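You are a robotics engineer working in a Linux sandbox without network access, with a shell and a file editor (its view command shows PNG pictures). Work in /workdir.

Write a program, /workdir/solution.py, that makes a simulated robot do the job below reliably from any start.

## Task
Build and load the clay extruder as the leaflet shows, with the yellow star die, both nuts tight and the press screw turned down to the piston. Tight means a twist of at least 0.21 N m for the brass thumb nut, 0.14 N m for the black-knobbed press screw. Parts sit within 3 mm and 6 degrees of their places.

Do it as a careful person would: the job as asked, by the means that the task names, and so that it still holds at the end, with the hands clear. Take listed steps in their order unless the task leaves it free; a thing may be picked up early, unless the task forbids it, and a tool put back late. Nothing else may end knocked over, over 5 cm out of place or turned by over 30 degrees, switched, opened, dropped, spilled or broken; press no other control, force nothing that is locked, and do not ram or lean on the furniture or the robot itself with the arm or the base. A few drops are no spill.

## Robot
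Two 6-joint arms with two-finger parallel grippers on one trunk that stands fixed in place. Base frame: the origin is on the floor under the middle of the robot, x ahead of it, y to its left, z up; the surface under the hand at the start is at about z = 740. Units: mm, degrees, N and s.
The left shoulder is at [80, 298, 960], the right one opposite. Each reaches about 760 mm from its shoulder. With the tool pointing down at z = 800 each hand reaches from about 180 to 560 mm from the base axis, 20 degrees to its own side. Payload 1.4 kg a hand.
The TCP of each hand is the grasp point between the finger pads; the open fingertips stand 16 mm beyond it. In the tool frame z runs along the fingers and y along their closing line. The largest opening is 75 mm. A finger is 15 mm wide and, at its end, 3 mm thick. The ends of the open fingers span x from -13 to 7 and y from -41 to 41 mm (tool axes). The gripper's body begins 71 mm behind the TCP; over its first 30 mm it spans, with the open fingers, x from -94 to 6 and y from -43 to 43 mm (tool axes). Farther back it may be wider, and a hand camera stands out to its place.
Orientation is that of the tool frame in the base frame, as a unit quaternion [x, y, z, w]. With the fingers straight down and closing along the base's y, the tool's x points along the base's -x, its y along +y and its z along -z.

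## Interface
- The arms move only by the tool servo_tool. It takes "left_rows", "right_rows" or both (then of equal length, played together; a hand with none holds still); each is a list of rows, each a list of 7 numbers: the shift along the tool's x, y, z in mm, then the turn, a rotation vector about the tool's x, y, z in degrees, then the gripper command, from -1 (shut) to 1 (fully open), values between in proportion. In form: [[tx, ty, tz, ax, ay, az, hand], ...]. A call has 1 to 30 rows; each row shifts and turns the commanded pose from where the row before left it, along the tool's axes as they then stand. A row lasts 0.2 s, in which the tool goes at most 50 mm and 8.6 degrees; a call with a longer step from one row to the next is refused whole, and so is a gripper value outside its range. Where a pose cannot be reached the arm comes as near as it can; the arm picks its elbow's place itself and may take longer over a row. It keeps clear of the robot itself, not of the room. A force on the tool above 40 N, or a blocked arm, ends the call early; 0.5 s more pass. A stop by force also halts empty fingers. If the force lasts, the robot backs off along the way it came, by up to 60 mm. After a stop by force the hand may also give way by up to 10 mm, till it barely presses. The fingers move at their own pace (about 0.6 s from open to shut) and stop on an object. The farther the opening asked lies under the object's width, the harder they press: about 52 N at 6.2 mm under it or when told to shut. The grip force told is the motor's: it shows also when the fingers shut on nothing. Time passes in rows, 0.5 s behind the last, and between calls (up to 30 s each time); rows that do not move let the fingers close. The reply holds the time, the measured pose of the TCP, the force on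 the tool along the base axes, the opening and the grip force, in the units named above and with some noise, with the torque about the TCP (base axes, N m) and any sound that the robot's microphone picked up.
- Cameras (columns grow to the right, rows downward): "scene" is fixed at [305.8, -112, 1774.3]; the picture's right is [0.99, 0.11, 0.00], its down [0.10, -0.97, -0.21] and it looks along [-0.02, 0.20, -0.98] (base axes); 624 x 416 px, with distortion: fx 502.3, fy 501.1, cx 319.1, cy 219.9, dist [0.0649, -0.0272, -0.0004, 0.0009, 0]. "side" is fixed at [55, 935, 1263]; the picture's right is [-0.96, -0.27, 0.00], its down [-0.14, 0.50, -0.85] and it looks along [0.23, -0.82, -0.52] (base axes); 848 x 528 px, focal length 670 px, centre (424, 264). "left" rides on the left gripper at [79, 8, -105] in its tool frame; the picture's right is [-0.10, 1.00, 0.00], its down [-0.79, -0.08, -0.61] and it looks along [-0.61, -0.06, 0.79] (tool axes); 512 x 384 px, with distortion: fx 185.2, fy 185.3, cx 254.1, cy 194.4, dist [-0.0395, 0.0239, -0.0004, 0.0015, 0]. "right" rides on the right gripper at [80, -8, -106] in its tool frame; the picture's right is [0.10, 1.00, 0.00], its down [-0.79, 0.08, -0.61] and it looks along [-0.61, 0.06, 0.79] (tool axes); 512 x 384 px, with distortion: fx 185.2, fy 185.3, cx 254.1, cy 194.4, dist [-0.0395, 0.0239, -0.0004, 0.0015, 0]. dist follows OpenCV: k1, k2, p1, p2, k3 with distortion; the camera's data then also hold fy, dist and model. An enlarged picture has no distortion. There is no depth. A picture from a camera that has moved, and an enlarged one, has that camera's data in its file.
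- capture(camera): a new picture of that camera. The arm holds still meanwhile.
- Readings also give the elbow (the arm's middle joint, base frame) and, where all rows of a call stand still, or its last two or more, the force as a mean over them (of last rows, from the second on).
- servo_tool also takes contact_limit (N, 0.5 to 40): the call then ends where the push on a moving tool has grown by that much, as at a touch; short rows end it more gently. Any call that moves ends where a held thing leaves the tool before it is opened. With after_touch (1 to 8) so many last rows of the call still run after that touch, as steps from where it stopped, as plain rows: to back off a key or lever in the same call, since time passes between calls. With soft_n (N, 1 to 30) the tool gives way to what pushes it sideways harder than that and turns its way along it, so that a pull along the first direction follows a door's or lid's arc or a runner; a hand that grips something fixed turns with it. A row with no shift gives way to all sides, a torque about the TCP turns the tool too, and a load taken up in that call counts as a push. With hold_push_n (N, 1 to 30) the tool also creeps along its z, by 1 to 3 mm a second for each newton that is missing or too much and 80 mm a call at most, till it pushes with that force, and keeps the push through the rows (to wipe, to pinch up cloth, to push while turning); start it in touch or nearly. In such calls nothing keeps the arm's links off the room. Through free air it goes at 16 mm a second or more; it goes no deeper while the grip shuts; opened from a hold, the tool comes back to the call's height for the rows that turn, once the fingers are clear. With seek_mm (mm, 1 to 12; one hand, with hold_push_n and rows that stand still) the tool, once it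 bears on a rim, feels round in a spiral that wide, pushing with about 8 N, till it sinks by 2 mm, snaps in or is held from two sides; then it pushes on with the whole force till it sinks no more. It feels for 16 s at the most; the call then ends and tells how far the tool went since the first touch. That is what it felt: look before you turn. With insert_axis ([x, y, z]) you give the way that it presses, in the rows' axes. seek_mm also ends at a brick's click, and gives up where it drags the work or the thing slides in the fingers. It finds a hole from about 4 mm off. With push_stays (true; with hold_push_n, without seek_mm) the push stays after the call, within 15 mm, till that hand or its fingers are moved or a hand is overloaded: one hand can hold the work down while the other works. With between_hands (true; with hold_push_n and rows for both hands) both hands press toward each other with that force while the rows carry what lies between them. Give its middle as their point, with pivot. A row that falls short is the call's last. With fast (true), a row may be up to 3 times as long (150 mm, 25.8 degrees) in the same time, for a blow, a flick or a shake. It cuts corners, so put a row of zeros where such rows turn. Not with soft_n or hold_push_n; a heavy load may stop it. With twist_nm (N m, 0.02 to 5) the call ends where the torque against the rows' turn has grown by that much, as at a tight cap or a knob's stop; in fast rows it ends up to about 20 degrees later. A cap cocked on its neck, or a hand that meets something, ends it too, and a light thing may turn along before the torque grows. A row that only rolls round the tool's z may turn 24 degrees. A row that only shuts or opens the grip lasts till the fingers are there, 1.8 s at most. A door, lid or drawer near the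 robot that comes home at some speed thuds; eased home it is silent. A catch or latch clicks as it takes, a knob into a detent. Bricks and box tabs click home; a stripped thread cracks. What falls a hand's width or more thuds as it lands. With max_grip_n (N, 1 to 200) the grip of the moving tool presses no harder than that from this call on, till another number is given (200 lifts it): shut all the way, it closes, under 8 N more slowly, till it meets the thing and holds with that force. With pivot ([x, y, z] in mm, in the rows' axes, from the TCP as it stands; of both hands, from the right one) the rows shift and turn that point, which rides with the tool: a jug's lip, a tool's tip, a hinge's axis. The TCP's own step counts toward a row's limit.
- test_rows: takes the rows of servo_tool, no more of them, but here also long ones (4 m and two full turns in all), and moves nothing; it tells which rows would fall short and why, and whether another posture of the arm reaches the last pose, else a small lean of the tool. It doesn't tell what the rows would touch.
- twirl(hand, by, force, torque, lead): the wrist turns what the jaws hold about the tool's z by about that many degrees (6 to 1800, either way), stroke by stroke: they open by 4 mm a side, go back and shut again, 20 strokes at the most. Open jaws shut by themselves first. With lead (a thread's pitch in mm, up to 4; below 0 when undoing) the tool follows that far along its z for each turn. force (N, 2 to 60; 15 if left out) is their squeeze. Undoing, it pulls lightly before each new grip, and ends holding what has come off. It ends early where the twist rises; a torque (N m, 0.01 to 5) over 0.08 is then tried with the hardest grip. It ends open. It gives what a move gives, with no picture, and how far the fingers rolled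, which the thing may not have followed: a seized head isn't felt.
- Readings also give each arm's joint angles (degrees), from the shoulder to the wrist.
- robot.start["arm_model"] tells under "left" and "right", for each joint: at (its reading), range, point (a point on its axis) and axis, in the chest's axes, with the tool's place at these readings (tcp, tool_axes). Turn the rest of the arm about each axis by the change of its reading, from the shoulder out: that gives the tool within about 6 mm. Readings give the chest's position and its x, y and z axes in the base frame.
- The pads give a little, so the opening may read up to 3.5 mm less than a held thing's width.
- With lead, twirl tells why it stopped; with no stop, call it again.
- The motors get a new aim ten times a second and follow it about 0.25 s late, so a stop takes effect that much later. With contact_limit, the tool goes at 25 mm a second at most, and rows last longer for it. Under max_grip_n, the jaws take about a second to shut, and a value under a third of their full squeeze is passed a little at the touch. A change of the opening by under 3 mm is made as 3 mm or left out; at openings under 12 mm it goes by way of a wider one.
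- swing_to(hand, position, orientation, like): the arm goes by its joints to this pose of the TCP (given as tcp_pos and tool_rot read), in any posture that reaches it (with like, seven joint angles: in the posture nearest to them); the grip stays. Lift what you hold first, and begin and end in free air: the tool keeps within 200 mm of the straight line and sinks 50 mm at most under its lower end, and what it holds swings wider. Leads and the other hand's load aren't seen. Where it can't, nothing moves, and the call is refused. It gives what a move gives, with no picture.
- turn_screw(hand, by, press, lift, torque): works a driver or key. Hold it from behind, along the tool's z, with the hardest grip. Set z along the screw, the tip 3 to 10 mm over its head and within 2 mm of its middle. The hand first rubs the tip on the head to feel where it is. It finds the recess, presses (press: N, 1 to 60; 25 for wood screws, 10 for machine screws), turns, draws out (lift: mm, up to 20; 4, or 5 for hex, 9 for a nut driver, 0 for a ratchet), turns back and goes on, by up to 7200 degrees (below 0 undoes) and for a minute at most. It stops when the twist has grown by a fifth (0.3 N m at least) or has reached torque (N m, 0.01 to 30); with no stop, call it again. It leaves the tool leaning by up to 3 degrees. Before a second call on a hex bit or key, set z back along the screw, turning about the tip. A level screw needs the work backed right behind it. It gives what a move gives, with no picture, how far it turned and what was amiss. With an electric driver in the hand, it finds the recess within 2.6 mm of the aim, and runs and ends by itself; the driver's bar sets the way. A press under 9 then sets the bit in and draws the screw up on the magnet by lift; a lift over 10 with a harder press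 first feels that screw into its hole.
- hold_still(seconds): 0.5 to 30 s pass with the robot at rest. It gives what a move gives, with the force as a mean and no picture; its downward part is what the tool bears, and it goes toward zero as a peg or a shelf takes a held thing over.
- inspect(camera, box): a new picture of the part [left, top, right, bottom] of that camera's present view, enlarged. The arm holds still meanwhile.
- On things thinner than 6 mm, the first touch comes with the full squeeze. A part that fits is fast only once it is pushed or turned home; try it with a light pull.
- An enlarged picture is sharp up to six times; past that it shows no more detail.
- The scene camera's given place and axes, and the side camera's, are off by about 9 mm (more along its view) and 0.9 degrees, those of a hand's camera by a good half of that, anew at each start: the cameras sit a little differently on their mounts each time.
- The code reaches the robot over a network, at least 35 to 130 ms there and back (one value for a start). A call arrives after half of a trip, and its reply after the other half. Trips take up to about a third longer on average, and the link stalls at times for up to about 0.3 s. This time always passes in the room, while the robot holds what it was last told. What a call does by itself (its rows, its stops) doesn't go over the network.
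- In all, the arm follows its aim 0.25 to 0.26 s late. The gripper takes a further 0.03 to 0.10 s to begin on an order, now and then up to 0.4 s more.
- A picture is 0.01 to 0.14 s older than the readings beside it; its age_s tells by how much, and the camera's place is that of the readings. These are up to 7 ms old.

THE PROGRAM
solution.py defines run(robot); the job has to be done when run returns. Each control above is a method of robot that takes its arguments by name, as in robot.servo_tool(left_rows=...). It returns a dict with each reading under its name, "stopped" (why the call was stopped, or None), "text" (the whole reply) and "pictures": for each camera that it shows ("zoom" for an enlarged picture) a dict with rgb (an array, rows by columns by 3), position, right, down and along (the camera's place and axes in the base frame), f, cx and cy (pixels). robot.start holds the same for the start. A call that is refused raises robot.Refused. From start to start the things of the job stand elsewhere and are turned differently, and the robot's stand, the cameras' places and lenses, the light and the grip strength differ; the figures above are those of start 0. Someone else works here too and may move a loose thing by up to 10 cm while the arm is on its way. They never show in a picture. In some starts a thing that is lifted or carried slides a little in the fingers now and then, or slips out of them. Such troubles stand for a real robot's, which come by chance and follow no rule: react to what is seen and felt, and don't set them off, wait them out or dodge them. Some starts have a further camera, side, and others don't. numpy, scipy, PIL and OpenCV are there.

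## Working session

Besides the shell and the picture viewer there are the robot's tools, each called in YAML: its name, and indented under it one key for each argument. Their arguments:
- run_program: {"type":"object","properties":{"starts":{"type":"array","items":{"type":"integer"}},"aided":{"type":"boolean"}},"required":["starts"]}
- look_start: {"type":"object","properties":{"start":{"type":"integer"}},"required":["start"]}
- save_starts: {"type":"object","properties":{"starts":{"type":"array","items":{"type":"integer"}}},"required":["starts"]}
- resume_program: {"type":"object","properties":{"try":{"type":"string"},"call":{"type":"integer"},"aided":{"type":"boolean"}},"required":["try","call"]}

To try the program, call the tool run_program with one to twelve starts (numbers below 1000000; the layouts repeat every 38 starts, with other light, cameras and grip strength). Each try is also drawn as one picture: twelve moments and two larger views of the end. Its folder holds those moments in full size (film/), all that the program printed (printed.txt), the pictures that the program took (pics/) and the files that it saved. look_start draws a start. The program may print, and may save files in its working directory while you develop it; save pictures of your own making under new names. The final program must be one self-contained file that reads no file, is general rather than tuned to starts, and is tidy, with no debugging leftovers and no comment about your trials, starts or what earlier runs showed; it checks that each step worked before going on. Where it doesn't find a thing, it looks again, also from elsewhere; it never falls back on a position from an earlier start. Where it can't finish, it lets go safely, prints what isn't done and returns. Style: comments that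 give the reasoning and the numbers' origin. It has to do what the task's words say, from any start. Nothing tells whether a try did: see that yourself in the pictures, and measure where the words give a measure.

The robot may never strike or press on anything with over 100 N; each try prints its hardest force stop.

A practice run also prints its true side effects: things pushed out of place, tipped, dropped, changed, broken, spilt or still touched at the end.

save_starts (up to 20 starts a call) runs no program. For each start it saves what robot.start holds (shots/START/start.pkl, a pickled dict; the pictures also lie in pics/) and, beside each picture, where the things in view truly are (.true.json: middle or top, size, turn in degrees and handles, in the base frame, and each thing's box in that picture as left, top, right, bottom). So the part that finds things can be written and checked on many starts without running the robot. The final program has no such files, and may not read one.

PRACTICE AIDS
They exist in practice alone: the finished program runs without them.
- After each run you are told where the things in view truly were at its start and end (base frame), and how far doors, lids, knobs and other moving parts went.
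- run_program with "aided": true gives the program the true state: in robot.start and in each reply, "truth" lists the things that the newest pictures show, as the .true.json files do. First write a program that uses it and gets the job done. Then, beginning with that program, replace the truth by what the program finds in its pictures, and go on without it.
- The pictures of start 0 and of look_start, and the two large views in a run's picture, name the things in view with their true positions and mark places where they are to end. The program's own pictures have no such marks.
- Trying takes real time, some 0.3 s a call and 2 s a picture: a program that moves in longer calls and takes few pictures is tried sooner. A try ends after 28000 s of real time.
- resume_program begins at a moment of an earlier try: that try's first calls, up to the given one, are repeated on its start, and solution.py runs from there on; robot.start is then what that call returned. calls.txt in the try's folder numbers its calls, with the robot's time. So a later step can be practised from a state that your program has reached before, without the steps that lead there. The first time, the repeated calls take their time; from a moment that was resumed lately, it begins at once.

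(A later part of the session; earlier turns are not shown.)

```bash
cd /workdir && cat src/50_parts.py src/60_plan.py
```

```text
# ------------------------------------------------------------------ the parts

class Kind:
    """A kind of part: its shape, which has its origin in the middle of its foot, and how to grip it.

    The fingers close along y, on one of the widths in holds. Their tips reach down to one of
    the heights given with it, which leave the part's lower end free for what it goes into.
    The part looks the same in so many turns about its axis as alike says. Side is its
    lean when tipped over, and spin how much a turn about its axis shows in a picture.
    """

    def __init__(self, name, shape, colour, weight, holds, ends=None, alike=24, two_ended=False,
                 squeeze=200, offsets=(0,), side=90, centre=None, spin=.1, pitch=0, turning_grip=0, tight=0):
        self.name, self.shape, self.colour, self.weight, self.squeeze = name, shape, colour, weight, squeeze
        self.width, self.round, self.two_ended = max(holds), alike == 24, two_ended
        self.turns, self.side, self.spin = np.array([Rz(360 / alike * k) for k in range(alike)]), Rx(side), spin
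        self.pitch, self.turning_grip, self.tight = pitch, turning_grip, tight
        self.head = (shape.solids[0].low + shape.solids[0].high) / 2    # the middle of its bulk
        self.centre = self.head if centre is None else np.array([0, 0, centre])     # of its mass
        pads = []
        for (width, tips), tilt, x in product(holds.items(), np.arange(-120, 121, 7.5), offsets):
            # A tilt lets a corner of the fingertips dip lower.
            corner = np.radians(min(abs(tilt), 45))
            dip = (FINGER_Z[-1] - PADS[2]) * np.cos(corner) + FINGER_FRONT * np.sin(corner)
            for rank, tip in enumerate(tips):
                at, cost = shift(x, 0, tip + dip) @ Ry(-tilt) @ DOWN, rank + abs(x) / (2 if self.round else 20)
                pads.append((at, width, cost))
                if not two_ended and abs(tilt) <= 60:       # for a part that lies upside down
                    pads.append((self.flipped(np.eye(4)) @ at if width == self.width else at @ DOWN, width, cost + 2))
        if ends:
            pads += [(shift(0, ends[1], self.head[2]) @ Rx(90) @ Rz(yaw), ends[0], 5) for yaw in (0, 180)]
        grips = []
        for at, width, cost in pads:
            tool, hand = at @ shift(z=-PADS[2]), hand_balls(round(width) + 6)
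            if ((shape.distance(apply(tool, hand[:, :3])) - hand[:, 3]).min() > 2.2
                    and shape.distance(apply(at, [(0, 0, 2)]))[0] < 1):
                grips.append((tool, width, cost))
        self.grips, self.widths, self.grip_costs = map(np.array, zip(*grips))

    @cached_property
    def lies(self):
        """Ways in which the part may lie, some 20 degrees apart."""
        yaws = [0] if self.round else range(0, 360 // len(self.turns), 20)
        flat = [np.eye(4)] if self.two_ended else [np.eye(4), Rx(180)]
        return ([Rz(yaw) @ T for T in flat for yaw in yaws]
                + [Rz(yaw) @ self.side for yaw in range(0, 180 if self.two_ended else 360, 22)])

    def lies_like(self, place):
        """The ways of lying that could be mistaken for this one from afar."""
        axes = pose(place[:3, :3])
        ways = [axes] if self.two_ended else [axes, axes @ Rx(180)]
        return ways + [T for T in self.lies if self.round and lean(T) % 180 < 1 and norm(T[2] - axes[2]) > .1]

    @cached_property
    def inside(self):
        """Points all through the part's bulk."""
        bulk = self.shape.solids[0]
        points = np.random.default_rng(0).uniform(bulk.low, bulk.high, (300, 3))
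        return points[np.all([bulk.distance(points) < -1, *(h.distance(points) > 1 for h in self.shape.holes)], 0)]

    def flipped(self, place):
        """The place with the part's bulk turned end for end."""
        return place @ shift(z=2 * self.head[2]) @ Rx(180)

    def alike(self, place):
        """All poses that come to the same as this one. Those of a tipped round part begin with its y level."""
        ends = [T for T in (place, self.flipped(place)) if lean(T) < 135] if self.two_ended else [place]
        if self.round and 8 < lean(place) < 172:
            ends = [T @ Rz(np.degrees(np.arctan2(-T[2, 1], -T[2, 0]))) for T in ends]
        return np.vstack([T @ self.turns for T in ends])


# A colour is a list of ranges of the three numbers in Survey.colours, measured in all kinds of
# light. Glare bleaches brass and clay, the piston's top is glossy, and steel mirrors anything.
ANY = [((-9, -9, -9), (9, 9, 9))]
PALE, DULL = [((-.15, -.15, -.22), (.17, .15, 9))], [((-.15, -.15, -9), (.17, .15, .1))]
BLACK = [((-.15, -.15, -9), (.25, .15, -.47))]
YELLOW, RED = [((-.12, -9, -.15), (.14, -.04, 9))], [((.12, -.18, -.5), (9, .15, 9))]
BRASS = [((-.1, -9, -9), (.45, -.45, 9)), ((-.1, -9, .17), (.15, .03, 9))]
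TERRACOTTA = [((.28, -.55, -.7), (.8, -.12, 9)), ((.1, -.55, .14), (.8, -.12, 9))]

TILE = Kind("white tile", tile_shape(), PALE, 1, {50: (4.5,)}, alike=4, two_ended=True)
HOLDER = Kind("die holder", holder_shape(), PALE, 2.3, {58: (2.2,)}, alike=2, offsets=range(-48, 29, 4))
DIE = Kind("yellow star die", puck_shape(23, 13, 1, 1), YELLOW, .4, {46: (6.2,)}, (13, 14), two_ended=True)
BARREL = Kind("barrel", barrel_shape(), ANY, 1.5, {55: (35, 44)}, (60, 22))
SLUG = Kind("clay slug", puck_shape(19, 40, 2.4, 2.7), TERRACOTTA, 1, {38: (24,)}, (40, 4), two_ended=True, squeeze=15)
PISTON = Kind("piston", puck_shape(19.3, 24, 1.3, 1.4), DULL, .4, {38.6: (13.5,)}, (24, 4), two_ended=True)
SPACER = Kind("spacer", spacer_shape(), ANY, .9, {15.6: (48, 57)}, two_ended=True, offsets=(0, 3, -3))
YOKE = Kind("yoke", yoke_shape(), RED, 4, {36: (2,)}, alike=2, offsets=(0, -20, 20))
NUT = Kind("thumb nut", nut_shape(), BRASS, .7, {29: (5, 2, -1, 7.5)}, (10, 15), pitch=1.25, turning_grip=30, tight=.48)
SCREW = Kind("press screw", screw_shape(), BLACK, .8, {44: (57, 54), 11: (32, 25)}, (14.3, 18.5), side=74, centre=42, spin=18,
             pitch=1.75, turning_grip=16, tight=.36)

# The leaflet's steps. The heights follow from the parts' sizes: where a part's foot
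# meets what it goes into or onto, where it is let go, and where it ends.
# Some go into a part that has play of its own, which is then measured, too.
Step = namedtuple("Step", "kind spot entry release seat into", defaults=[None])
STEPS = (Step(TILE, shift(), 12, 10, 10),
         Step(HOLDER, Rz(90), ROD_TOP, 42, 42),
         Step(DIE, shift(), 54, 50, 50, HOLDER),
         Step(BARREL, shift(), 63, 54, 54, DIE),
         Step(SLUG, shift(), 114, 92.5, 63, BARREL),
         Step(PISTON, shift(), 114, 103, 103, BARREL),
         *(Step(SPACER, shift(y=y), ROD_TOP, 54, 54) for y in RODS),
         Step(YOKE, Rz(90), ROD_TOP, 128, 128),
         *(Step(NUT, shift(y=y), ROD_TOP, 145.3, 138) for y in RODS),
         Step(SCREW, shift(), 143, 137.6, 127, YOKE))
LAST_STEP = {step.kind: step for step in STEPS}


class Part(Thing):
    def __init__(self, kind, place):
        super().__init__(kind.shape, place)
        self.kind, self.perched = kind, False       # perched: lying on what is built


def floor_under(points, stand):
    """The height of the table, the board or the stand's plate under each point."""
    floor = TABLE
    for box, at in ((BOARD, np.eye(4)), (STAND.solids[0], stand.place)):
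        off = abs((points - apply(at, (box.low + box.high) / 2)) @ at[:3, :2]) - (box.high - box.low)[:2] / 2
        inside = -np.maximum(off[..., 0], off[..., 1])
        # A step counts in full from 2.5 mm inside, since a part may lean against its side.
        floor = floor + (box.high[2] - box.low[2]) * np.clip(inside / 2.5, 0, 1)
    return floor


def settled(kind, place, stand):
    """The place after the part has tipped about its centre of mass till it can sink no further."""
    centre = apply(place, kind.centre)
    axes = place[:3, :3]
    tips = np.array([(0, 0, 0, x, y, 0) for x in (0, -1, 1) for y in (0, -1, 1)])
    for size in (4, 1, .25):
        for _ in range(12):
            tried = twist(size * tips)[:, :3, :3] @ axes
            skin = (kind.shape.skin[::2] - kind.centre) @ tried.transpose(0, 2, 1) + centre
            lifts = (floor_under(skin, stand) - skin[..., 2]).max(1)
            best = (lifts + .001 * norm(tips)).argmin()
            axes = tried[best]
            if best == 0:
                break
    return pose(axes, centre - axes @ kind.centre + (0, 0, lifts[best]))


def uneven(kind, place, stand):
    """Whether a part that lies about there may reach across a step of the floor."""
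    skin = apply(place, kind.shape.skin[::5])
    return np.ptp(floor_under(skin + np.array([(4, 4, 0), (-4, -4, 0)])[:, None], stand)) > 1


def evidence(found):
    """Chance alone puts a quarter of the edge points on a step. Few things lie upside down."""
    return (found.score - .25) * found.count * (.8 if lean(found.pose) > 135 else 1)


def locate(sight, kind, spot, lies, stand, on_top=True, tries=200, keep=3):
    """Fits a part that is seen toward the spot, lying in one of the given ways.

    The spot is the middle of the part's bulk or, if on_top and the part lies flat, of its top.
    """
    shape, eye, to_camera = kind.shape, sight.camera[:3, 3], inv(sight.camera)

    def lay(place, point, through):
        """Slides the point along its line of sight till the part rests."""
        height = through[2]
        for _ in range(3):
            aim = eye + (through - eye) * (eye[2] - height) / (eye[2] - through[2])
            place = settled(kind, shift(*aim - apply(place, point)) @ place, stand)
            height = apply(place, point)[2]
        return place

    def doubt(place, along, yaw):
        tilt = 3 if lean(place) % 180 > 1 and uneven(kind, place, stand) else 1
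        level = inv(place) @ shift(*apply(place, kind.head))
        cov = carried(spread(along, along, tilt / 3, tilt, tilt, yaw), level) + spread(.05, .05)
        if kind.round:
            cov[5], cov[:, 5], cov[5, 5] = 0, 0, kind.spin ** 2
        return cov

    def search(place, slack):
        cov = doubt(place, slack, 9)
        if kind is SPACER and on_top and lean(place) > 45:     # a lying tube's spot may be either end
            cov[2, 2] += 25 ** 2
        merit, found = sight.search(shape, to_camera @ place, cov, tries=tries)
        return merit, sight.camera @ found

    def best(pairs, count):
        return [place for _, place in sorted(pairs, key=lambda pair: -pair[0])[:count]]

    tops = [(on_top and lean(T) % 180 < 1) * T[2, :3] * (shape.solids[0].high - kind.head)[2] for T in lies]
    places = best([search(lay(T, kind.head + top, spot), 4) for T, top in zip(lies, tops)], keep)
    # Near a step, a few mm decide whether the part lies level or tips over it.
    tipped = []
    for place in places:
        head, known = apply(place, kind.head), [place]
        for offset in ((6, 6, 0), (-6, -6, 0), (6, -6, 0), (-6, 6, 0)) if uneven(kind, place, stand) else ():
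            other = settled(kind, shift(*offset) @ place, stand)
            if all(norm(other[:3, 2] - T[:3, 2]) > .12 for T in known):
                known.append(other)
                tipped.append(search(other, 5))
    fits = []
    for place in places + best(tipped, keep):
        guess = lay(place, kind.head, apply(place, kind.head))
        guess = guess if norm(guess[:3, 2] - place[:3, 2]) < .2 else place
        fits.append(sight.find(shape, guess, doubt(guess, 2, 5), wide=not on_top))
    return max(fits, key=evidence)


# ------------------------------------------------------------------- planning

RIM, SHALLOW = 4.5, 4.5
STROKE = 120
HOVER = 45      # the hand waits this far above a grip, which leaves the fingertips above any part


def gap(arm, q, things, width=None, held=None, enough=30):
    """The room round the arm, and the thing in its hand (tool's frame), at these readings."""
    frames = arm.model.shoulder @ links(q + arm.model.zero)
    balls = arm_balls(frames, arm.width if width is None else width)
    if held:
        skin = apply(frames[6] @ held.place, held.shape.skin)
        balls = np.vstack([balls, np.c_[skin, np.zeros(len(skin))]])
    return clearance(balls, things, enough)


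def strain(q):
    """A cost for postures near the joints' ends, with a stretched elbow or a bent wrist."""
    cost = (np.maximum(15 - room(q), 0) / 6) ** 2 + (q[..., 4] / 45) ** 2 + (q[..., 5] / 120) ** 2
    return np.where(room(q) > 4, cost + (np.minimum(q[..., 2] + 30, 0) / 20) ** 2, np.inf)


class Site:
    """All ways in which one arm can hold a part at a place and lift it straight up by rise.

    Costs start as those of the posture alone; the slow test for room is added
    only for the grips that come into question.
    """

    def __init__(self, arm, kind, place, rise, things, free=False, play=None, turns=0, slant=60):
        self.arm, self.kind, self.place, self.rise, self.things = arm, kind, place, rise, things
        self.widths = kind.widths + (play or (3 if free else 7))
        self.tools = kind.alike(place)[None] @ kind.grips[:, None]
        self.low, self.high = (arm.rough_joints(shift(z=z) @ self.tools) for z in (0, rise))
        self.costs = (strain(self.low) + strain(self.high)) / 2
        self.turns = np.arange(turns + 1)
        self.costs = np.mean([np.roll(self.costs, k, 1) for k in self.turns], 0)
        tilts = np.degrees(np.arccos(np.clip(-self.tools[..., 2, 2], -1, 1)))
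        self.costs += (tilts / slant) ** 2
        self.costs[tilts > (100 if free else 61)] = np.inf      # beyond that, the hand's back strikes the table
        self.tested = np.zeros(self.costs.shape, bool)

    def test(self, grip, k):
        low, width = self.low[grip, k], self.widths[grip]
        least = 10
        if gap(self.arm, low, [GROUND], width) < 1:
            least = 0
        for q in self.low[grip, k - self.turns[1:]]:
            least = min(least, gap(self.arm, q, self.things, width, enough=10))
        for share in np.linspace(0, 1, 2 + int(self.rise / 35)):
            if least > 1:
                q = self.arm.rough_joints(shift(z=share * self.rise) @ self.tools[grip, k])
                least = min(least, gap(self.arm, q, self.things, width, enough=10))
        self.costs[grip, k] += ((10 - least) / 4) ** 2 if least > 1 else np.inf
        self.tested[grip, k] = True


Leg = namedtuple("Leg", "cost arm grip start end")


def best_leg(start, end, limit=np.inf):
    """The cheapest grip that serves at both sites, or None if none costs less than the limit."""
    while start.arm is end.arm:
        totals = start.kind.grip_costs + start.costs.min(1) + end.costs.min(1)
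        grip = totals.argmin()
        if totals[grip] >= limit:
            return None
        ends = [(site, site.costs[grip].argmin()) for site in (start, end)]
        untested = [(site, k) for site, k in ends if not site.tested[grip, k]]
        if not untested:
            return Leg(totals[grip], start.arm, grip, *(site.tools[grip, k] for site, k in ends))
        untested[0][0].test(grip, untested[0][1])


def best_stroke(site, grips, steps):
    """The grip and first heading with which the arm most easily turns a part by steps of 15 degrees."""
    runs = (np.arange(24)[:, None] - np.arange(steps + 1)) % 24
    while True:
        totals = site.kind.grip_costs[grips, None] + 2 * site.costs[grips][:, runs].mean(-1)
        row, first = np.unravel_index(totals.argmin(), totals.shape)
        if totals[row, first] == np.inf:
            return None
        untested = [k for k in runs[first] if not site.tested[grips[row], k]]
        if not untested:
            return totals[row, first], grips[row], 15 * first
        site.test(grips[row], untested[0])


def free_path(arm, goal, things, held=None, margin=20):
    """Waypoints to the goal that keep the margin, or near the ends what room the ends have."""
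    ends = np.array([arm.q, goal])
    gaps = np.array([gap(arm, q, things, held=held) for q in ends])

    def clear(a, b):
        line = np.linspace(a, b, int(abs(b - a).max() / 1.5) + 2)
        for q in line[np.random.default_rng(0).permutation(len(line))]:
            needed = min(margin, (gaps - 2 + .7 * abs(q - ends).max(1)).min())
            if gap(arm, q, things, held=held, enough=margin) < needed:
                return False
        return True

    if clear(*ends):
        return [goal]
    # Leaning the upper arm back and raising the forearm takes the hand up and in.
    lifts = [size * np.array(way) for size in (0, 4, 8, 13, 20, 30, 45)
             for way in ((0, -1, 0, 1, 0, 0), (0, -1, 1, 0, 0, 0), (0, -.3, -.7, 1, 0, 0), (0, -1, 0, 0, 0, 0))][3:]
    lifts += list(np.random.default_rng(0).normal(size=(24, 6)) * (6, 15, 15, 15, 10, 10))
    vias = [[q + lift for lift in lifts if room(q + lift) > 1 and clear(q, q + lift)] for q in ends]
    pairs = [(a, b) for a in vias[0] for b in vias[1]]
    for a, b in sorted(pairs, key=lambda pair: norm(pair - ends).sum()):
        if clear(a, b):
            return [a, b, goal]
    raise Setback("no free way was found")
```

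```bash
cd /workdir && cat src/70_scene.py src/90_run.py; cat build.py; cat dev/t_common.py dev/t_run.py dev/off.py
```

```text
# ------------------------------------------------------------ the scene camera

def top_view(view, camera, height, low, high, step):
    """The picture redrawn on a level plane; rows run along x and columns along y."""
    x, y = np.meshgrid(np.arange(low[0], high[0], step), np.arange(low[1], high[1], step), indexing="ij")
    pixels = view.project(apply(inv(camera), np.stack([x, y, 0 * x + height], -1)))
    return view.sample(view.rgb, pixels), view.shows(pixels)


def find_bench(robot):
    """The scene camera's pose and the robot's base frame, both in the stand's frame."""
    view = zoom(robot, "scene")
    given = camera_place(robot.start["pictures"]["scene"])
    height = 740 - TABLE    # the task gives the table's height
    image, _ = top_view(view, given, height, (100, -700), (900, 700), 4)
    hue, saturation, _ = cv2.split(cv2.cvtColor(image, cv2.COLOR_RGB2HSV))
    wood = ((hue > 6) & (hue < 23) & (saturation > 45)).astype(np.uint8)
    wood = cv2.morphologyEx(wood, cv2.MORPH_OPEN, np.ones((7, 7)))
    outlines = cv2.findContours(wood, cv2.RETR_EXTERNAL, cv2.CHAIN_APPROX_SIMPLE)[0]
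    if not outlines:
        raise Setback("the board is not in view")
    corners = cv2.boxPoints(cv2.minAreaRect(max(outlines, key=cv2.contourArea)))[:, ::-1] * 4 + (100, -700)
    across = min(corners[1] - corners[0], corners[2] - corners[1], key=norm)
    fits = []
    for flip in (0, 180):
        stand = shift(*corners.mean(0), height) @ Rz(np.degrees(np.arctan2(*across[::-1])) + flip) @ shift(45)
        sight = Sight([view], inv(stand) @ given, spread(9, .9), [])    # the task's figures
        fits.append((sight.find(BENCH, np.eye(4), spread(8, 12, 5, .1, .1, 1), wide=True), stand))
    found, stand = max(fits, key=lambda pair: pair[0].score)
    if found.score < .35:
        raise Setback("the stand is not in view")
    base = inv(found.pose) @ inv(stand)
    level = shift(*base[:2, 3], -height) @ Rz(heading(base))
    middle = apply(inv(base), (0, 0, 0))
    return base @ given, shift(*-apply(level, middle)[:2]) @ level


def within(colours, ranges):
    return np.any([((colours > low) & (colours < high)).all(-1) for low, high in ranges], 0)


class Survey:
    """The bench as the scene camera shows it in enlarged tiles, joined into one top view."""

    LOW, HIGH, STEP, LEVEL = np.array([-225, -555]), np.array([320, 555]), 1.5, 8
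    WOOD = (.19, -.27, 0)       # the board's colour in white light

    def __init__(self, views, camera, stand):
        self.views, self.camera, self.stand = views, camera, stand
        drawn = [top_view(v, camera, self.LEVEL, self.LOW, self.HIGH, self.STEP) for v in views]
        whole, self.shown = drawn[0]
        self.image, glare = whole.astype(np.float32), whole.max(2) > 250
        for tile, shown in drawn[1:]:       # each tile has its own exposure
            if shown.any():
                self.image[shown] = tile[shown] * np.median((whole[shown, 1] + 1.) / (tile[shown, 1] + 1.))
                glare[shown] = tile[shown].max(1) > 250
        cells = np.indices(self.shown.shape).transpose(1, 2, 0)
        self.points = np.dstack([self.LOW + self.STEP * cells, np.full(self.shown.shape, self.LEVEL)])
        self.board = ((self.points > BOARD.low) & (self.points < BOARD.high))[..., :2].all(-1)
        # A colour is the logarithms of red over green, of blue over green and of the brightness.
        logs = np.log(self.image + 8)
        colours = np.dstack([logs[..., ::2] - logs[..., 1:2], logs.max(2)])
        self.colours = colours - np.median(colours[self.board & self.shown], 0) + self.WOOD
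        self.colours[glare, 2] = 1
        self.spots = self.find_rings() + self.find_darkest()

    def mask(self, colour):
        return within(self.colours, colour) & self.shown

    def blobs(self, mask, least):
        """The outlines of those patches of the mask that are at least so long."""
        mask = cv2.morphologyEx(mask.astype(np.uint8), cv2.MORPH_OPEN, np.ones((3, 3)))
        outlines = cv2.findContours(mask, cv2.RETR_EXTERNAL, cv2.CHAIN_APPROX_NONE)[0]
        return [self.points[o[:, 0, 1], o[:, 0, 0]] for o in sorted(outlines, key=cv2.contourArea, reverse=True)
                if min(cv2.minAreaRect(o)[1]) * self.STEP > 20 and max(cv2.minAreaRect(o)[1]) * self.STEP > least]

    def find_rings(self):
        """Places that are ringed by an outline of a part's size."""
        tone = np.sqrt(cv2.GaussianBlur(self.image, (0, 0), .7) + 10)
        gx, gy = (cv2.Sobel(tone, cv2.CV_32F, *d) / 4 for d in ((1, 0), (0, 1)))
        share = self.shown / ((gx * gx + gy * gy).sum(2) + .6)
        even, odd = (gx * gx - gy * gy).sum(2) * share, 2 * (gx * gy).sum(2) * share
        v, u = np.mgrid[-26:27, -26:27]
        angle, ringed = 2 * np.arctan2(v, u), 0
        for radius in (8, 14, 19, 25):
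            ring = np.exp(-.5 * ((np.hypot(u, v) * self.STEP - radius) / 3) ** 2)
            ring /= ring.sum()
            ringed = np.maximum(ringed, cv2.filter2D(even, -1, ring * np.cos(angle))
                                + cv2.filter2D(odd, -1, ring * np.sin(angle)))
        peaks = (ringed == cv2.dilate(ringed, np.ones((15, 15)))) & (ringed > .24) & self.shown
        return list(self.points[peaks])

    def find_darkest(self):
        """The middles of the darkest patches that are as wide as the knob's edge."""
        dark = np.where(self.mask(DULL), -self.colours[..., 2], 0).astype(np.float32)
        dark = cv2.GaussianBlur(cv2.morphologyEx(dark, cv2.MORPH_OPEN, np.ones((6, 6))), (0, 0), 4)
        dark -= .5 * cv2.GaussianBlur(dark, (0, 0), 16)
        peaks = (dark == cv2.dilate(dark, np.ones((21, 21)))) & (dark > .2) & self.mask(BLACK)
        return list(self.points[peaks][np.argsort(-dark[peaks])[:8]])

    def along_sight(self, points, height):
        eye = self.camera[:3, 3]
        return eye + (points - eye) * (eye[2] - height) / (eye[2] - points[..., 2:])

    def claim(self, thing, lowest=TABLE, margin=1):
        """Drops the spots that a known thing accounts for."""
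        heights = np.arange(lowest, apply(thing.place, thing.shape.corners)[:, 2].max() + 3, 3)[:, None]
        self.spots = [s for s in self.spots if thing.distance(self.along_sight(s, heights)).min() > margin]

    def share(self, colour, points):
        """How many of the points show that colour."""
        cells = np.round((self.along_sight(points, self.LEVEL)[:, :2] - self.LOW) / self.STEP).astype(int)
        return within(self.colours[tuple(np.clip(cells, 0, np.array(self.shown.shape) - 1).T)], colour).mean()

    def sight(self, spot, hiders=()):
        seen = apply(inv(self.camera), spot)
        view = min(self.views[1:], key=lambda v: (abs(v.project(seen) - v.size / 2) - v.size / 2).max() / v.f)
        return Sight([view], self.camera, spread(.1, .02), hiders)

    def find_part(self, kind, spots, lies, hiders, others):
        """The likeliest fit of a part that lies in one of these ways, or None."""
        fits, a = [], np.arange(24) * np.pi / 12
        disc = kind.width * np.c_[np.cos(a), np.sin(a), 0 * a] * np.tile([.15, .3, .45], 8)[:, None]
        for spot in spots:
            if self.share(kind.colour, spot + disc) > .2:
                found = locate(self.sight(spot, hiders), kind, spot, lies, self.stand)
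                inside = apply(found.pose, kind.inside)
                if self.share(kind.colour, inside) > .4 and all((t.distance(inside) < 0).mean() < .1 for t in others):
                    fits.append(found)
        return max(fits, key=evidence, default=None)

    def find_parts(self, kinds, hiders):
        """Most parts stand upright and are found at once; the rest are sought in any position."""
        parts, left, all_spots = [], sorted(kinds, key=lambda kind: -kind.shape.reach), self.spots
        for upright, anywhere, enough in ((True, False, .55), (True, True, .6), (False, False, .33)):
            for kind in [k for k in left if k is not SCREW or not upright]:
                lies = [T for T in kind.lies if lean(T) < 1 or not upright]
                spots = all_spots if anywhere else self.spots
                found = self.find_part(kind, spots, lies, hiders, hiders + parts)
                if found and found.score > enough:
                    parts.append(Part(kind, found.pose))
                    self.claim(parts[-1])
                    left.remove(kind)
        return parts

    def find_clutter(self):
        """The leaflet, the dies of other colours, and a box round each heap of cloth."""
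        clutter = []
        for points in self.blobs(self.mask([((-9, -9, -9), (9, -.16, 9))]) & ~self.board, 80):
            low, high = points.min(0), points.max(0)
            clutter.append(Thing(Shape(Box(*(high - low)[:2] / 2 + 8, TABLE, 120, *(low + high)[:2] / 2))))
        for points in self.blobs(self.mask([((-9, -9, -.5), (-.17, 0, 9)), ((-9, .09, -.5), (-.07, 9, 9))]), 35):
            clutter.append(Thing(DIE.shape, shift(*points.mean(0)[:2])))
        for points in self.blobs(self.mask([((-.2, -.2, -.1), (.2, .2, 9))]) & ~self.board, 250)[:1]:
            foot = points[points[:, 0] < points[:, 0].min() + 80]
            guess = shift(foot[:, 0].min() + 20, foot[:, 1].min() / 2 + foot[:, 1].max() / 2, TABLE) @ LEAFLET_LEAN
            sight = Sight(self.views[:1], self.camera, spread(.1, .02), [])
            cov = carried(spread(15, 20, .5, .1, .5, 6), inv(LEAFLET_LEAN))
            clutter.append(Thing(LEAFLET, sight.find(LEAFLET, guess, cov, wide=True).pose))
        return clutter



def run(robot):
    job, done = Job(robot), 0
    try:
        job.prepare()
        while done < len(STEPS) and job.carry_out(done + 1, STEPS[done]):
            done += 1
    except Setback as trouble:
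        print(f"Could not begin: {trouble}.")
    job.finish()
    if done < len(STEPS):
        print("Not done:", ", ".join(step.kind.name for step in STEPS[done:]))
"""build.py [final | tail.py ...]: joins src/*.py into dev/ext.py; solution.py = that plus optional dev tails. final strips say()/checkpoint() lines."""
import glob,sys,re
src=''.join(open(f).read() for f in sorted(glob.glob('/workdir/src/*.py'))).rstrip()+'\n'
open('/workdir/dev/ext.py','w').write(src)
if len(sys.argv)>1 and sys.argv[1]=='final':open('/workdir/solution.py','w').write(re.sub(r'(?m)^ *(say|checkpoint)\(.*\n','',src))
elif len(sys.argv)>1:open('/workdir/solution.py','w').write(src+'\n\n'+''.join(open('/workdir/dev/'+t).read() for t in sys.argv[1:]))
# ======================================================= dev helpers
SEEN = set()
import re, pickle, time, os, sys, json, traceback
cv2.setNumThreads(1)
np.set_printoptions(precision=2, suppress=True, linewidth=200)
class Counted:
    def __init__(s, robot, n=0): s.r = robot; s.start = robot.start; s.n = n; s.t = 0; s.last = robot.start; s.Refused = robot.Refused; s.truth = robot.start.get('truth')
    def __getattr__(s, k):
        f = getattr(s.r, k)
        def g(**a):
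            out = f(**a); s.n += 1; s.t = out.get('time_s', s.t); s.last = out; s.truth = out.get('truth', s.truth)
            if 'sound' in out['text'].lower() or 'hear' in out['text'].lower(): say('SOUND', [l for l in out['text'].split('\n') if 'sound' in l.lower() or 'hear' in l.lower()])
            for l in out['text'].split('\n'):
                key = re.sub(r'[-\d., ]+', '', l)
                if key not in SEEN and s.n > 20 and ':' not in l[:22] or re.search('short|reach|limit|posture', l): say('   TEXT', l[:200])
                SEEN.add(key)
            return out
        return g
ROB = [None]; T0 = time.time()
LOG = open('log.txt', 'w') if os.path.basename(os.getcwd())[:1].isdigit() else sys.stdout
def say(*a):
    r = ROB[0]
    print(f'[{r.n} {r.t:.0f}s {time.time() - T0:.0f}r]' if r else '', *[round(float(x), 2) if isinstance(x, float) else x for x in a], file=LOG, flush=True)
NFIT = [0]
_find = Sight.find
def overlay(sight, shape, T, but, text, guess=None):
    ims = []
    for v in sight.views:
        im = v.rgb[..., ::-1].copy()
        for X, col in ((guess, (255, 0, 255)), (T, (0, 255, 0))):
            if X is None: continue
            C = inv(sight.camera) @ X
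            for u in v.project(apply(C, sight.visible(shape, C, but)[::1 if X is T else 3, :3])):
                if abs(u).max() < 5000: cv2.circle(im, tuple(np.round(u * 8).astype(int)), 7, col, -1, cv2.LINE_AA, 3)
        ims.append(im)
    im = np.hstack(ims[-2:]); cv2.putText(im, text, (4, 18), 0, .6, (0, 255, 255), 2)
    return im
SAVEFITS = [True]
def find_dbg(self, shape, guess, cov, but=None, wide=False):
    f = _find(self, shape, guess, cov, but, wide)
    if ROB[0] and SAVEFITS[0]:
        os.makedirs('fits', exist_ok=True); NFIT[0] += 1
        name = 'bench' if shape is BENCH else 'stand' if shape is STAND else next((k.name.split()[-1] for k in globals().values() if isinstance(k, Kind) and k.shape is shape), 'other')
        cv2.imwrite(f'fits/{ROB[0].n:04d}_{NFIT[0]}_{name}.jpg', overlay(self, shape, f.pose, but, f'{ROB[0].n} {name} {f.score:.2f} n{f.count}', guess))
        if name not in ('bench',): pickle.dump(dict(n=ROB[0].n, nv=len(self.views), camera=self.camera, doubt=self.doubt, guess=guess, cov=cov, hid=[(h.shape.solids and [(type(s).__name__, vars(s)) for s in h.shape.solids], h.place) for h in self.hiders if h is not but], fit=tuple(f), name=name, views=[(cv2.imencode('.png', v.rgb)[1], v.f, v.centre) for v in self.views[-1:]]), open(f'fits/{ROB[0].n:04d}_{NFIT[0]}_{name}.pkl', 'wb'))
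    return f
Sight.find = find_dbg
_learn = Calibration.learn
def learn_dbg(self, q, trail, camera, information):
    if ROB[0]: say('  cam miss', untwist(inv(self.camera(q, trail)[0] @ inv(self.mount)) @ camera @ inv(self.mount)))
    _learn(self, q, trail, camera, information)
Calibration.learn = learn_dbg
class Pk(pickle.Pickler):
    def persistent_id(s, o):
        if isinstance(o, Counted): return 'robot'
        if isinstance(o, (Kind, Shape, Thing)):
            for k, v in globals().items():
                if v is o: return k
                if isinstance(v, (Kind, Thing)) and v.shape is o: return k + '.shape'
        if isinstance(o, type) and globals().get(o.__name__) is o: return o.__name__
class Upk(pickle.Unpickler):
    def persistent_load(s, k): return ROB[0] if k == 'robot' else eval(k)
def checkpoint(job, tag):
    with open(f'ck_{ROB[0].n}.pkl', 'wb') as f: Pk(f).dump((job, ROB[0].n, ROB[0].start))
    say('CHECKPOINT', tag)
def restore(robot):
    """resume: dev/resume.txt names the checkpoint file"""
    ROB[0] = Counted(robot)
    if robot.start.get('time_s', 1) == 0: return None
    job, n, start = Upk(open(open('/workdir/dev/resume.txt').read().strip(), 'rb')).load()
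    ROB[0].n = n; ROB[0].start = start
    return job
NAMES = {'tile': TILE, 'holder': HOLDER, 'star': DIE, 'barrel': BARREL, 'slug': SLUG, 'piston': PISTON, 'spacer': SPACER, 'yoke': YOKE, 'nut': NUT, 'screw': SCREW}
_Survey = Survey.__init__
def sv_init(self, views, camera, stand):
    if ROB[0]: pickle.dump(dict(views=[(cv2.imencode('.png', v.rgb)[1], v.f, v.centre) for v in views], camera=camera, stand=stand.place), open(f'sv_{ROB[0].n}.pkl', 'wb'))
    _Survey(self, views, camera, stand)
Survey.__init__ = sv_init
_locate = locate
def locate(sight, kind, spot, lies, stand, on_top=True, **k):
    if on_top:
        keep, SAVEFITS[0] = SAVEFITS[0], False
        try: return _locate(sight, kind, spot, lies, stand, on_top, **k)
        finally: SAVEFITS[0] = keep
    return _locate(sight, kind, spot, lies, stand, on_top, **k)
_carry = Job.carry_out
LAST = 12
def carry(self, number, step):
    if number <= getattr(self, 'done', 0): return True
    if number > LAST: return False
    ok = _carry(self, number, step)
    if ok: self.done = number; checkpoint(self, step.kind.name)
    return ok
Job.carry_out = carry
_run = run
def run(robot):
    job = restore(robot); robot = ROB[0]
    if job is not None:
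        Job.__new__ = lambda cls, *a: job; Job.__init__ = lambda s, r: None; Job.prepare = lambda s: None
    try: _run(robot)
    except Exception: say(traceback.format_exc()); print('CRASH')
    say('END')
import sys;sys.path.insert(0,'/workdir/dev');sys.path.insert(0,'/workdir')
exec(open('/workdir/dev/ext.py').read());exec(open('/workdir/dev/t_common.py').read());NAMES = {'tile': TILE, 'holder': HOLDER, 'star': DIE, 'barrel': BARREL, 'slug': SLUG, 'piston': PISTON, 'spacer': SPACER, 'yoke': YOKE, 'nut': NUT, 'screw': SCREW}
from mont import mont
def load(f): return Upk(open(f,'rb')).load()[0]
```

```bash
cd /workdir && sed -n 1,340p src/80_job.py
```

```text
# -------------------------------------------------------------------- the job

class Job:
    def __init__(self, robot):
        self.robot = robot
        self.arms = [Arm(robot, name) for name in SHOULDERS]
        self.fixtures = [Thing(PLATFORM), Thing(Shape(Box(400, 900, 700, 905, x=600)))]
        self.loose, self.built, self.clutter, self.doubted = [], [], [], []
        self.leg, self.inserting = None, False     # how the part in the hand was taken

    def things(self, but=None):
        return [t for t in (*self.fixtures, *self.clutter, *self.loose, *self.built) if t is not but]

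    def travel(self, arm, goal, margin=20):
        path = free_path(arm, goal, [GROUND, *self.things()], arm.held, margin)
        if len(path) == 1:
            arm.go(goal, pace=28 if arm.held else 42)
        else:
            arm.follow(path, pace=28 if arm.held else 42)

    def park(self, arm):
        """Swings the arm out to its side, clear of the other arm and of the scene camera's view."""
        goal = np.array([85 if arm.name == "left" else -85, -5, 12, -14, 0, 0])
        if abs(goal - arm.q).max() > 5:
            self.travel(arm, goal)

    def only(self, arm):
        for other in self.arms:
            if other is not arm:
                self.park(other)

    def find_bench(self):
        for arm in sorted(self.arms, key=lambda arm: -abs(arm.tool[1, 3])):
            self.park(arm)
        self.scene_camera, self.base = find_bench(self.robot)
        self.fixtures = [Thing(Shape(BLOCK)), Thing(PLATFORM, self.base)]
        self.stand = Thing(STAND)
        self.built = [self.stand]
        for arm in self.arms:
            arm.model.given_shoulder = self.base @ SHOULDERS[arm.name]
            arm.model.update()

    def lookouts(self, arm, points):
        """Random postures from which the hand's camera sees all the points, each with the room round it."""
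        toward = apply(inv(arm.model.shoulder), points.mean(0))
        middle = np.array([np.degrees(np.arctan2(toward[1], toward[0])), 30, 10, -17, 0, 0])
        for q in middle + np.random.default_rng(1).uniform(-1, 1, (2500, 6)) * (35, 40, 45, 33, 30, 80):
            q[3] -= q[1] + q[2]     # drawn as the hand's pitch
            seen = apply(inv(arm.model.frames(q, 0)[6] @ arm.model.mount), points)
            # The hand camera sees 54 degrees to the sides and 46 up; the fingers fill its lower part.
            if (room(q) > 10 and (abs(seen[:, 0]) < seen[:, 2]).all() and norm(seen.mean(0)) < 520
                    and (abs(seen[:, 1] + .25 * seen[:, 2]) < .6 * seen[:, 2]).all()):
                yield q, gap(arm, q, [GROUND, *self.things()], enough=80)

    def calibrate(self, arm):
        """Looks at the stand from postures that tell most about the arm's errors."""
        self.only(arm)
        postures = [(q, room_left, arm.model.camera(q, 0)[1]) for q, room_left in self.lookouts(arm, STAND.corners)]
        for _ in range(min(14, len(postures))):
            known = len(arm.model.records)
            if known >= 8:
                return
            margin = 35 if known else 75    # before the first picture the hand may be 40 mm off

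            def worth(posture):
                q, room_left, slopes = posture
                gain = np.linalg.slogdet(arm.model.REST + slopes @ arm.model.cov @ slopes.T)[1]
                return gain - abs(q - arm.q).max() / 50 - 100 * (room_left < margin)

            q = postures.pop(int(np.argmax([worth(p) for p in postures])))[0]
            self.travel(arm, q, margin=30 if known else 60)
            sight = arm.look(self.loose, None, Shape(Box(75, 110, 0, ROD_TOP + 20)).corners)
            found = sight.find_camera(wide=known < 4)
            if found.score > .4 and found.count > 30:
                gained = np.linalg.inv(found.cov) - np.linalg.inv(sight.doubt)
                arm.model.learn(arm.q, arm.trail, found.pose, gained)
        raise Setback(f"the {arm.name} camera does not find the stand")

    def survey(self, wanted=None):
        """Finds all loose things anew. For a wanted part that the scene camera misses, the hands look round."""
        for arm in self.arms:
            self.park(arm)
        tiles = [Shape(Box(120, 110, TABLE, 40, x, y)).corners for y in range(-400, 401, 200) for x in (-120, 100)]
        views = [zoom(self.robot, "scene"),
                 *(zoom(self.robot, "scene", apply(inv(self.scene_camera), tile), 1) for tile in tiles)]
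        survey = Survey(views, self.scene_camera, self.stand)
        self.clutter = survey.find_clutter()
        self.loose = [part for part in self.loose if part.perched]
        self.add_parts(survey)
        for x, y in product((-90, 130), (0, 200, -200, 400, -400)):
            if wanted is None or any(part.kind is wanted for part in self.loose):
                return
            self.look_round(self.arms[y < 0], x, y)

    def look_round(self, arm, x, y):
        """Seeks the missing parts about a spot, with a hand's camera from as straight above as may be."""
        region = Shape(Box(100, 100, TABLE, 0, x, y)).corners
        postures = [q for q, room_left in self.lookouts(arm, region) if room_left > 40]
        if postures:
            self.only(arm)
            self.travel(arm, min(postures, key=lambda q: norm(arm.model.camera(q, 0)[0][:3, 3] - (x, y, 300))))
            quarters = [(region + corner * (1, 1, 0) + (0, 0, 20)) / 2 for corner in region[region[:, 2] == 0]]
            sight = arm.look([], None, *quarters)
            self.add_parts(Survey(sight.views, sight.camera, self.stand))

    def add_parts(self, survey):
        """Adds those parts that are neither built in nor known yet."""
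        missing = [step.kind for step in STEPS]
        for part in (*self.built[1:], *self.loose):
            missing.remove(part.kind)
        for thing in self.things():
            survey.claim(thing, 20 if thing is self.stand else TABLE)
        self.loose += survey.find_parts(missing, [self.fixtures[0], *self.built, *self.loose])
        say('SURVEY', [(p.kind.name, p.place[:3, 3].round(), round(lean(p.place))) for p in self.loose], len(self.clutter))

    def stack_before(self, step):
        """The parts of all earlier steps, at their seats."""
        number = next(n for n, other in enumerate(STEPS) if other is step)
        return [Thing(s.kind.shape, self.stand.place @ s.spot @ shift(z=s.seat)) for s in STEPS[:number]]

    def route(self, part, step, aside=False):
        """The first leg of the cheapest way to the seat and whether it is the only one, or None.

        A part that is only moved aside for now must stay within reach when its step comes.
        """
        kind, things = part.kind, self.things(part)
        starts = [Site(arm, kind, part.place, self.lift_for(kind, part.place), things) for arm in self.arms]
        things = things + (self.stack_before(step) if aside else [])
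        ends = []
        # At the end of the arms' reach no grip clears the rods all the way, and the holder must slide the rest.
        for arm, early in product(self.arms, (0, 14, 28) if kind is HOLDER else (0,)):
            height = step.release + early
            ends.append(Site(arm, kind, self.stand.place @ step.spot @ shift(z=height), max(ROD_TOP + 12 - height, 25),
                             things, free=True, turns=2 * bool(kind.pitch), slant=30))
            ends[-1].costs += early / 2
        best, least = None, 40
        for start, end in () if aside else product(starts, ends):
            if leg := best_leg(start, end, least):
                best, least = (leg, True), leg.cost
        detour = None
        for place in self.free_spots(part, things) if least > 14 else ():
            stops = [Site(arm, kind, place, self.lift_for(kind, place), things) for arm in self.arms]
            for start, stop in zip(starts, stops):
                if first := best_leg(start, stop, least - 9):
                    for again, end in product(stops, ends):
                        if second := best_leg(again, end, least - 8 - first.cost):
                            best, least = (first, False), first.cost + second.cost + 8
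                    if lean(part.place) > 45:       # a tipped part may need a third leg
                        detour = min(detour or (np.inf,), (first.cost + lean(place) / 10, first, False),
                                     key=lambda way: way[0])
        return best or (detour and detour[1:])

    def over_stand(self, place):
        return (abs(apply(inv(self.stand.place), place[:3, 3])[:2]) < STAND.high[:2] + 5).all()

    def lift_for(self, kind, place):
        """How far a part must be lifted before it may be carried off, or the hand to be clear of it."""
        heights = apply(place, kind.shape.corners)[:, 2]
        return max(HOVER, np.ptp(heights) - 60, (ROD_TOP + 10 - heights.min()) * self.over_stand(place))

    def free_spots(self, part, things):
        """Places on the board, well clear of all else, where a part could be laid down."""
        kind = part.kind
        rests = [] if kind is SCREW else [Rz(yaw) for yaw in range(0, 1 if kind.round else 180, 45)]
        if kind.round and lean(part.place) > 45:
            rests += [Rz(yaw) @ kind.side for yaw in range(0, 180 if kind.two_ended else 360, 45)]
        if kind in (HOLDER, YOKE) and lean(part.place) > 135:       # it is turned over by way of its end
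            rests = [Rz(yaw) @ Ry(90) for yaw in range(0, 360, 45)]
        for rest in rests:
            rest = settled(kind, shift(-120) @ rest, self.stand)
            for x, y in product((-160, -120, -80, -10, 60), range(-270, 271, 60)):
                place = shift(*(x, y) - apply(rest, kind.head)[:2]) @ rest
                skin = apply(place, kind.shape.skin[::3])
                if (BOARD.distance(skin * (1, 1, 0) - (0, 0, 6)).max() < -5 and norm(place[:3, 3] - part.place[:3, 3]) > 60
                        and clearance(np.c_[skin, 0 * skin[:, 0]], things) > 18):
                    yield place

    def slide(self, arm, T, stride=25):
        """Takes the tool straight up or down to T, in strides that each correct the one before.
        A way up ends with the arm's reach. Returns by how much the tool stays below its goal."""
        start = arm.tool
        while T[2, 3] > start[2, 3] and room(arm.rough_joints(T)) < 3:
            T = shift(z=-3) @ T
        n = int(np.ceil(norm((T - start)[:3, 3]) / stride))
        for k in range(1, n + 1):
            arm.go(arm.joints(shift(z=(start[2, 3] - T[2, 3]) * (1 - k / n)) @ T), pace=12)
        return T[2, 3] - arm.tool[2, 3]

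    def lift(self, arm, rise):
        """Takes the hand straight up. A short first stride tells if it is caught, before it drags anything."""
        start = arm.tool
        for height in (12, rise) if rise > 14 else (12,):
            if all(self.slide(arm, shift(z=height) @ start) > 8 for _ in range(2)):
                arm.relax()
                raise Stuck(f"the {arm.name} hand is caught")

    def look_at(self, arm, thing, margin=12):
        return arm.look([GROUND, *self.things()], thing.surround(margin))

    def measure(self, arm, part):
        """Measures a loose part with the hand's camera."""
        kind, sight = part.kind, self.look_at(arm, part, 22)
        if part.perched:
            found = sight.find(kind.shape, part.place, spread(3, 3, 1.5, 3, 3, 3), part, wide=True)
        else:
            sight.hiders.remove(part)
            found = locate(sight, kind, apply(part.place, kind.head), kind.lies_like(part.place),
                           self.stand, on_top=False, tries=600)
        say('  measure', kind.name, found.score, found.count, apply(found.pose, kind.head) - apply(part.place, kind.head), lean(found.pose))
        # A poor fit may only be due to the light, if the scene camera has found the part there again.
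        again = any(norm(part.middle - spot) < 6 for spot in self.doubted)
        if found.score < (.25 if kind.round else .45) * (.6 if again else 1):
            self.doubted.append(part.middle)
            self.loose.remove(part)
            raise Setback(f"the {kind.name} is not where it was")
        part.place = found.pose

    def pick(self, part, leg):
        """Takes the part and lifts it, unless a close look shows that the grip must be planned anew."""
        arm, kind, grip = leg.arm, part.kind, part.kind.grips[leg.grip]
        width, lift = kind.widths[leg.grip], self.lift_for(kind, part.place)
        self.only(arm)
        arm.opening = min(75, width + (7 if self.over_stand(part.place) else 24))
        self.travel(arm, arm.joints(shift(z=lift) @ leg.start))
        if self.over_stand(part.place):
            self.slide(arm, shift(z=HOVER) @ leg.start)
        self.measure(arm, part)
        tools = kind.alike(part.place) @ grip
        tool = tools[norm((tools - leg.start)[:, :3, :3].reshape(-1, 9)).argmin()]
        change, q, things = untwist(inv(leg.start) @ tool), arm.rough_joints(tool), self.things(part)
        if norm(change[:3]) > 15 or norm(change[3:]) > 12 or room(q) < 1 or gap(arm, q, things, width + 7) < 0:
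            self.back_off(arm)
            return False
        opening = arm.opening = max((min(75, width + extra) for extra in (18, 14, 10, 7)),
                                    key=lambda w: min(gap(arm, q, things, w), (w - width) / 2))
        self.slide(arm, shift(z=HOVER - 15) @ tool)
        arm.settle(shift(z=HOVER - 15) @ tool, (2.5, 2, 5))
        self.slide(arm, shift(z=1) @ tool, 15)
        arm.settle(tool, (2.5, 2, 1.3))
        off = untwist(inv(arm.tool) @ tool)
        arm.grip(0, max_grip_n=kind.squeeze)
        say('  gripped', width, arm.width, off)
        if not arm.grips(width):
            arm.grip(opening)
            raise Setback(f"the fingers missed the {kind.name}")
        self.loose.remove(part)
        # The flat pads have centred the part between them and turned it square.
        arm.held, part.place = part, twist(off * (1, 0, 1, 0, 1, 0)) @ inv(grip)
        self.leg, self.gripped = leg._replace(start=tool), part.place
        self.lift(arm, lift)
        return True

    def check_hand(self, arm):
        """Measures how the part sits in the fingers, since it may have slid or dropped."""
        part, tool = arm.held, arm.tool
        if not arm.grips(part.kind.widths[self.leg.grip]):
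            raise Setback(f"the {part.kind.name} slipped out of the fingers")
        seen = Thing(part.shape, tool @ part.place)
        sight = arm.look([*self.things(), seen], seen.surround(10))
        sight.doubt = spread(.1, .03)
        pads = inv(self.gripped) @ shift(*PADS)
        snug = carried(spread(.4, 1, .4, .7, 1.5, .8), pads) + spread(.01, .01, .01, .01, .01, part.kind.spin)
        # A round part may roll a little between the pads as they close, but it keeps its height.
        along = np.cross(pads[:3, 1], (0, 0, 1))
        snug[:3, :3] += np.outer(along, along) * (1.5 if part.kind.round else .5) ** 2
        slid = snug + carried(spread(4, .1, 4, .1, 6, .1), pads)
        still, moved = (sight.find(part.shape, tool @ self.gripped, cov, seen, wide=True) for cov in (snug, slid))
        found = moved if moved.score > still.score + .04 else still
        say('  hand', arm.width, still.score, moved.score, untwist(inv(tool) @ found.pose @ inv(self.gripped)), 'foot', (inv(tool) @ found.pose - part.place)[:3, 3])
        part.place = inv(tool) @ found.pose
        if found is moved:
            self.gripped = part.place

    def let_go(self, arm):
        """Opens only as far as there is room: between the rods, fingers would wedge and lift the stand."""
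        arm.relax()
        widths = [min(75, arm.width + 1.5 + extra) for extra in (12, 9, 6, 4.5, 3)]
        arm.grip(next((w for w in widths if gap(arm, arm.q, self.things(), w) > 2), widths[-1]))
        arm.held = None

    def leave(self, arm):
        """Lets the held part go where it is, on the stand."""
        part, place = arm.held, arm.tool @ arm.held.place
        self.let_go(arm)
        part.place, part.perched = place, True
        self.loose.append(part)

    def set_down(self, arm, tool):
        """Lays the held part down where it would lie if it sat in the planned grip at this tool pose."""
        part = arm.held
        place = tool @ inv(part.kind.grips[self.leg.grip])
        lift = self.lift_for(part.kind, place)
        self.travel(arm, arm.joints(shift(z=lift) @ tool))
        self.check_hand(arm)
        tool = self.aim(arm, tool, place)
        self.slide(arm, shift(z=4) @ tool)
        arm.bear(tool, (0, 0, -1), part.middle, 4)
        self.let_go(arm)
        part.place, part.perched = place, part.perched and self.over_stand(place)
        self.loose.append(part)
        self.slide(arm, shift(z=lift) @ tool)

    def take(self, part, step, aside=False):
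        """Makes one leg with the part or, if others bar the way, moves the nearest of those aside.
        Tells whether the part is now held in a grip that serves at its seat."""
        for other in sorted(self.loose, key=lambda other: norm(other.middle - part.middle))[:4]:
            way = self.route(part, step, aside) if other is part else self.route(other, LAST_STEP[other.kind], True)
            if way:
                leg, direct = way
                say('ROUTE', other.kind.name, leg.arm.name, leg.cost, other.kind.widths[leg.grip], untwist(other.kind.grips[leg.grip] @ DOWN), leg.end[:3, 3], direct)
                if not self.pick(other, leg):
                    return False
                if not direct:
                    self.set_down(leg.arm, leg.end)
                return direct
        raise Setback(f"no grip takes the {part.kind.name} to its place")

    def hemmed_in(self, part):
        """Whether the stack will have grown in the way of every easy grip when the part is due."""
        things = [*self.fixtures, *self.clutter, self.stand, *self.stack_before(LAST_STEP[part.kind])]
        sites = [Site(arm, part.kind, part.place, HOVER, things) for arm in self.arms]
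        return norm((part.middle - self.stand.middle)[:2]) < 220 and not any(best_leg(s, s, 14) for s in sites)

    def clear_ahead(self, step):
        for part in [part for part in self.loose if part.kind is not step.kind]:
            for _ in range(3):
                if self.hemmed_in(part):
                    self.take(part, LAST_STEP[part.kind], aside=True)

    def fetch(self, step):
        """Gets a part into a grip that serves at its seat, laying it down on the way if need be."""
        for _ in range(7):
            parts = [part for part in self.loose if part.kind is step.kind]
            if not parts:
                raise Setback(f"the {step.kind.name} is not to be seen")
            if self.take(min(parts, key=lambda part: norm(part.place[:3, 3] - step.spot[:3, 3])), step):
                return
        raise Setback(f"the {step.kind.name} does not come into a good grip")
```

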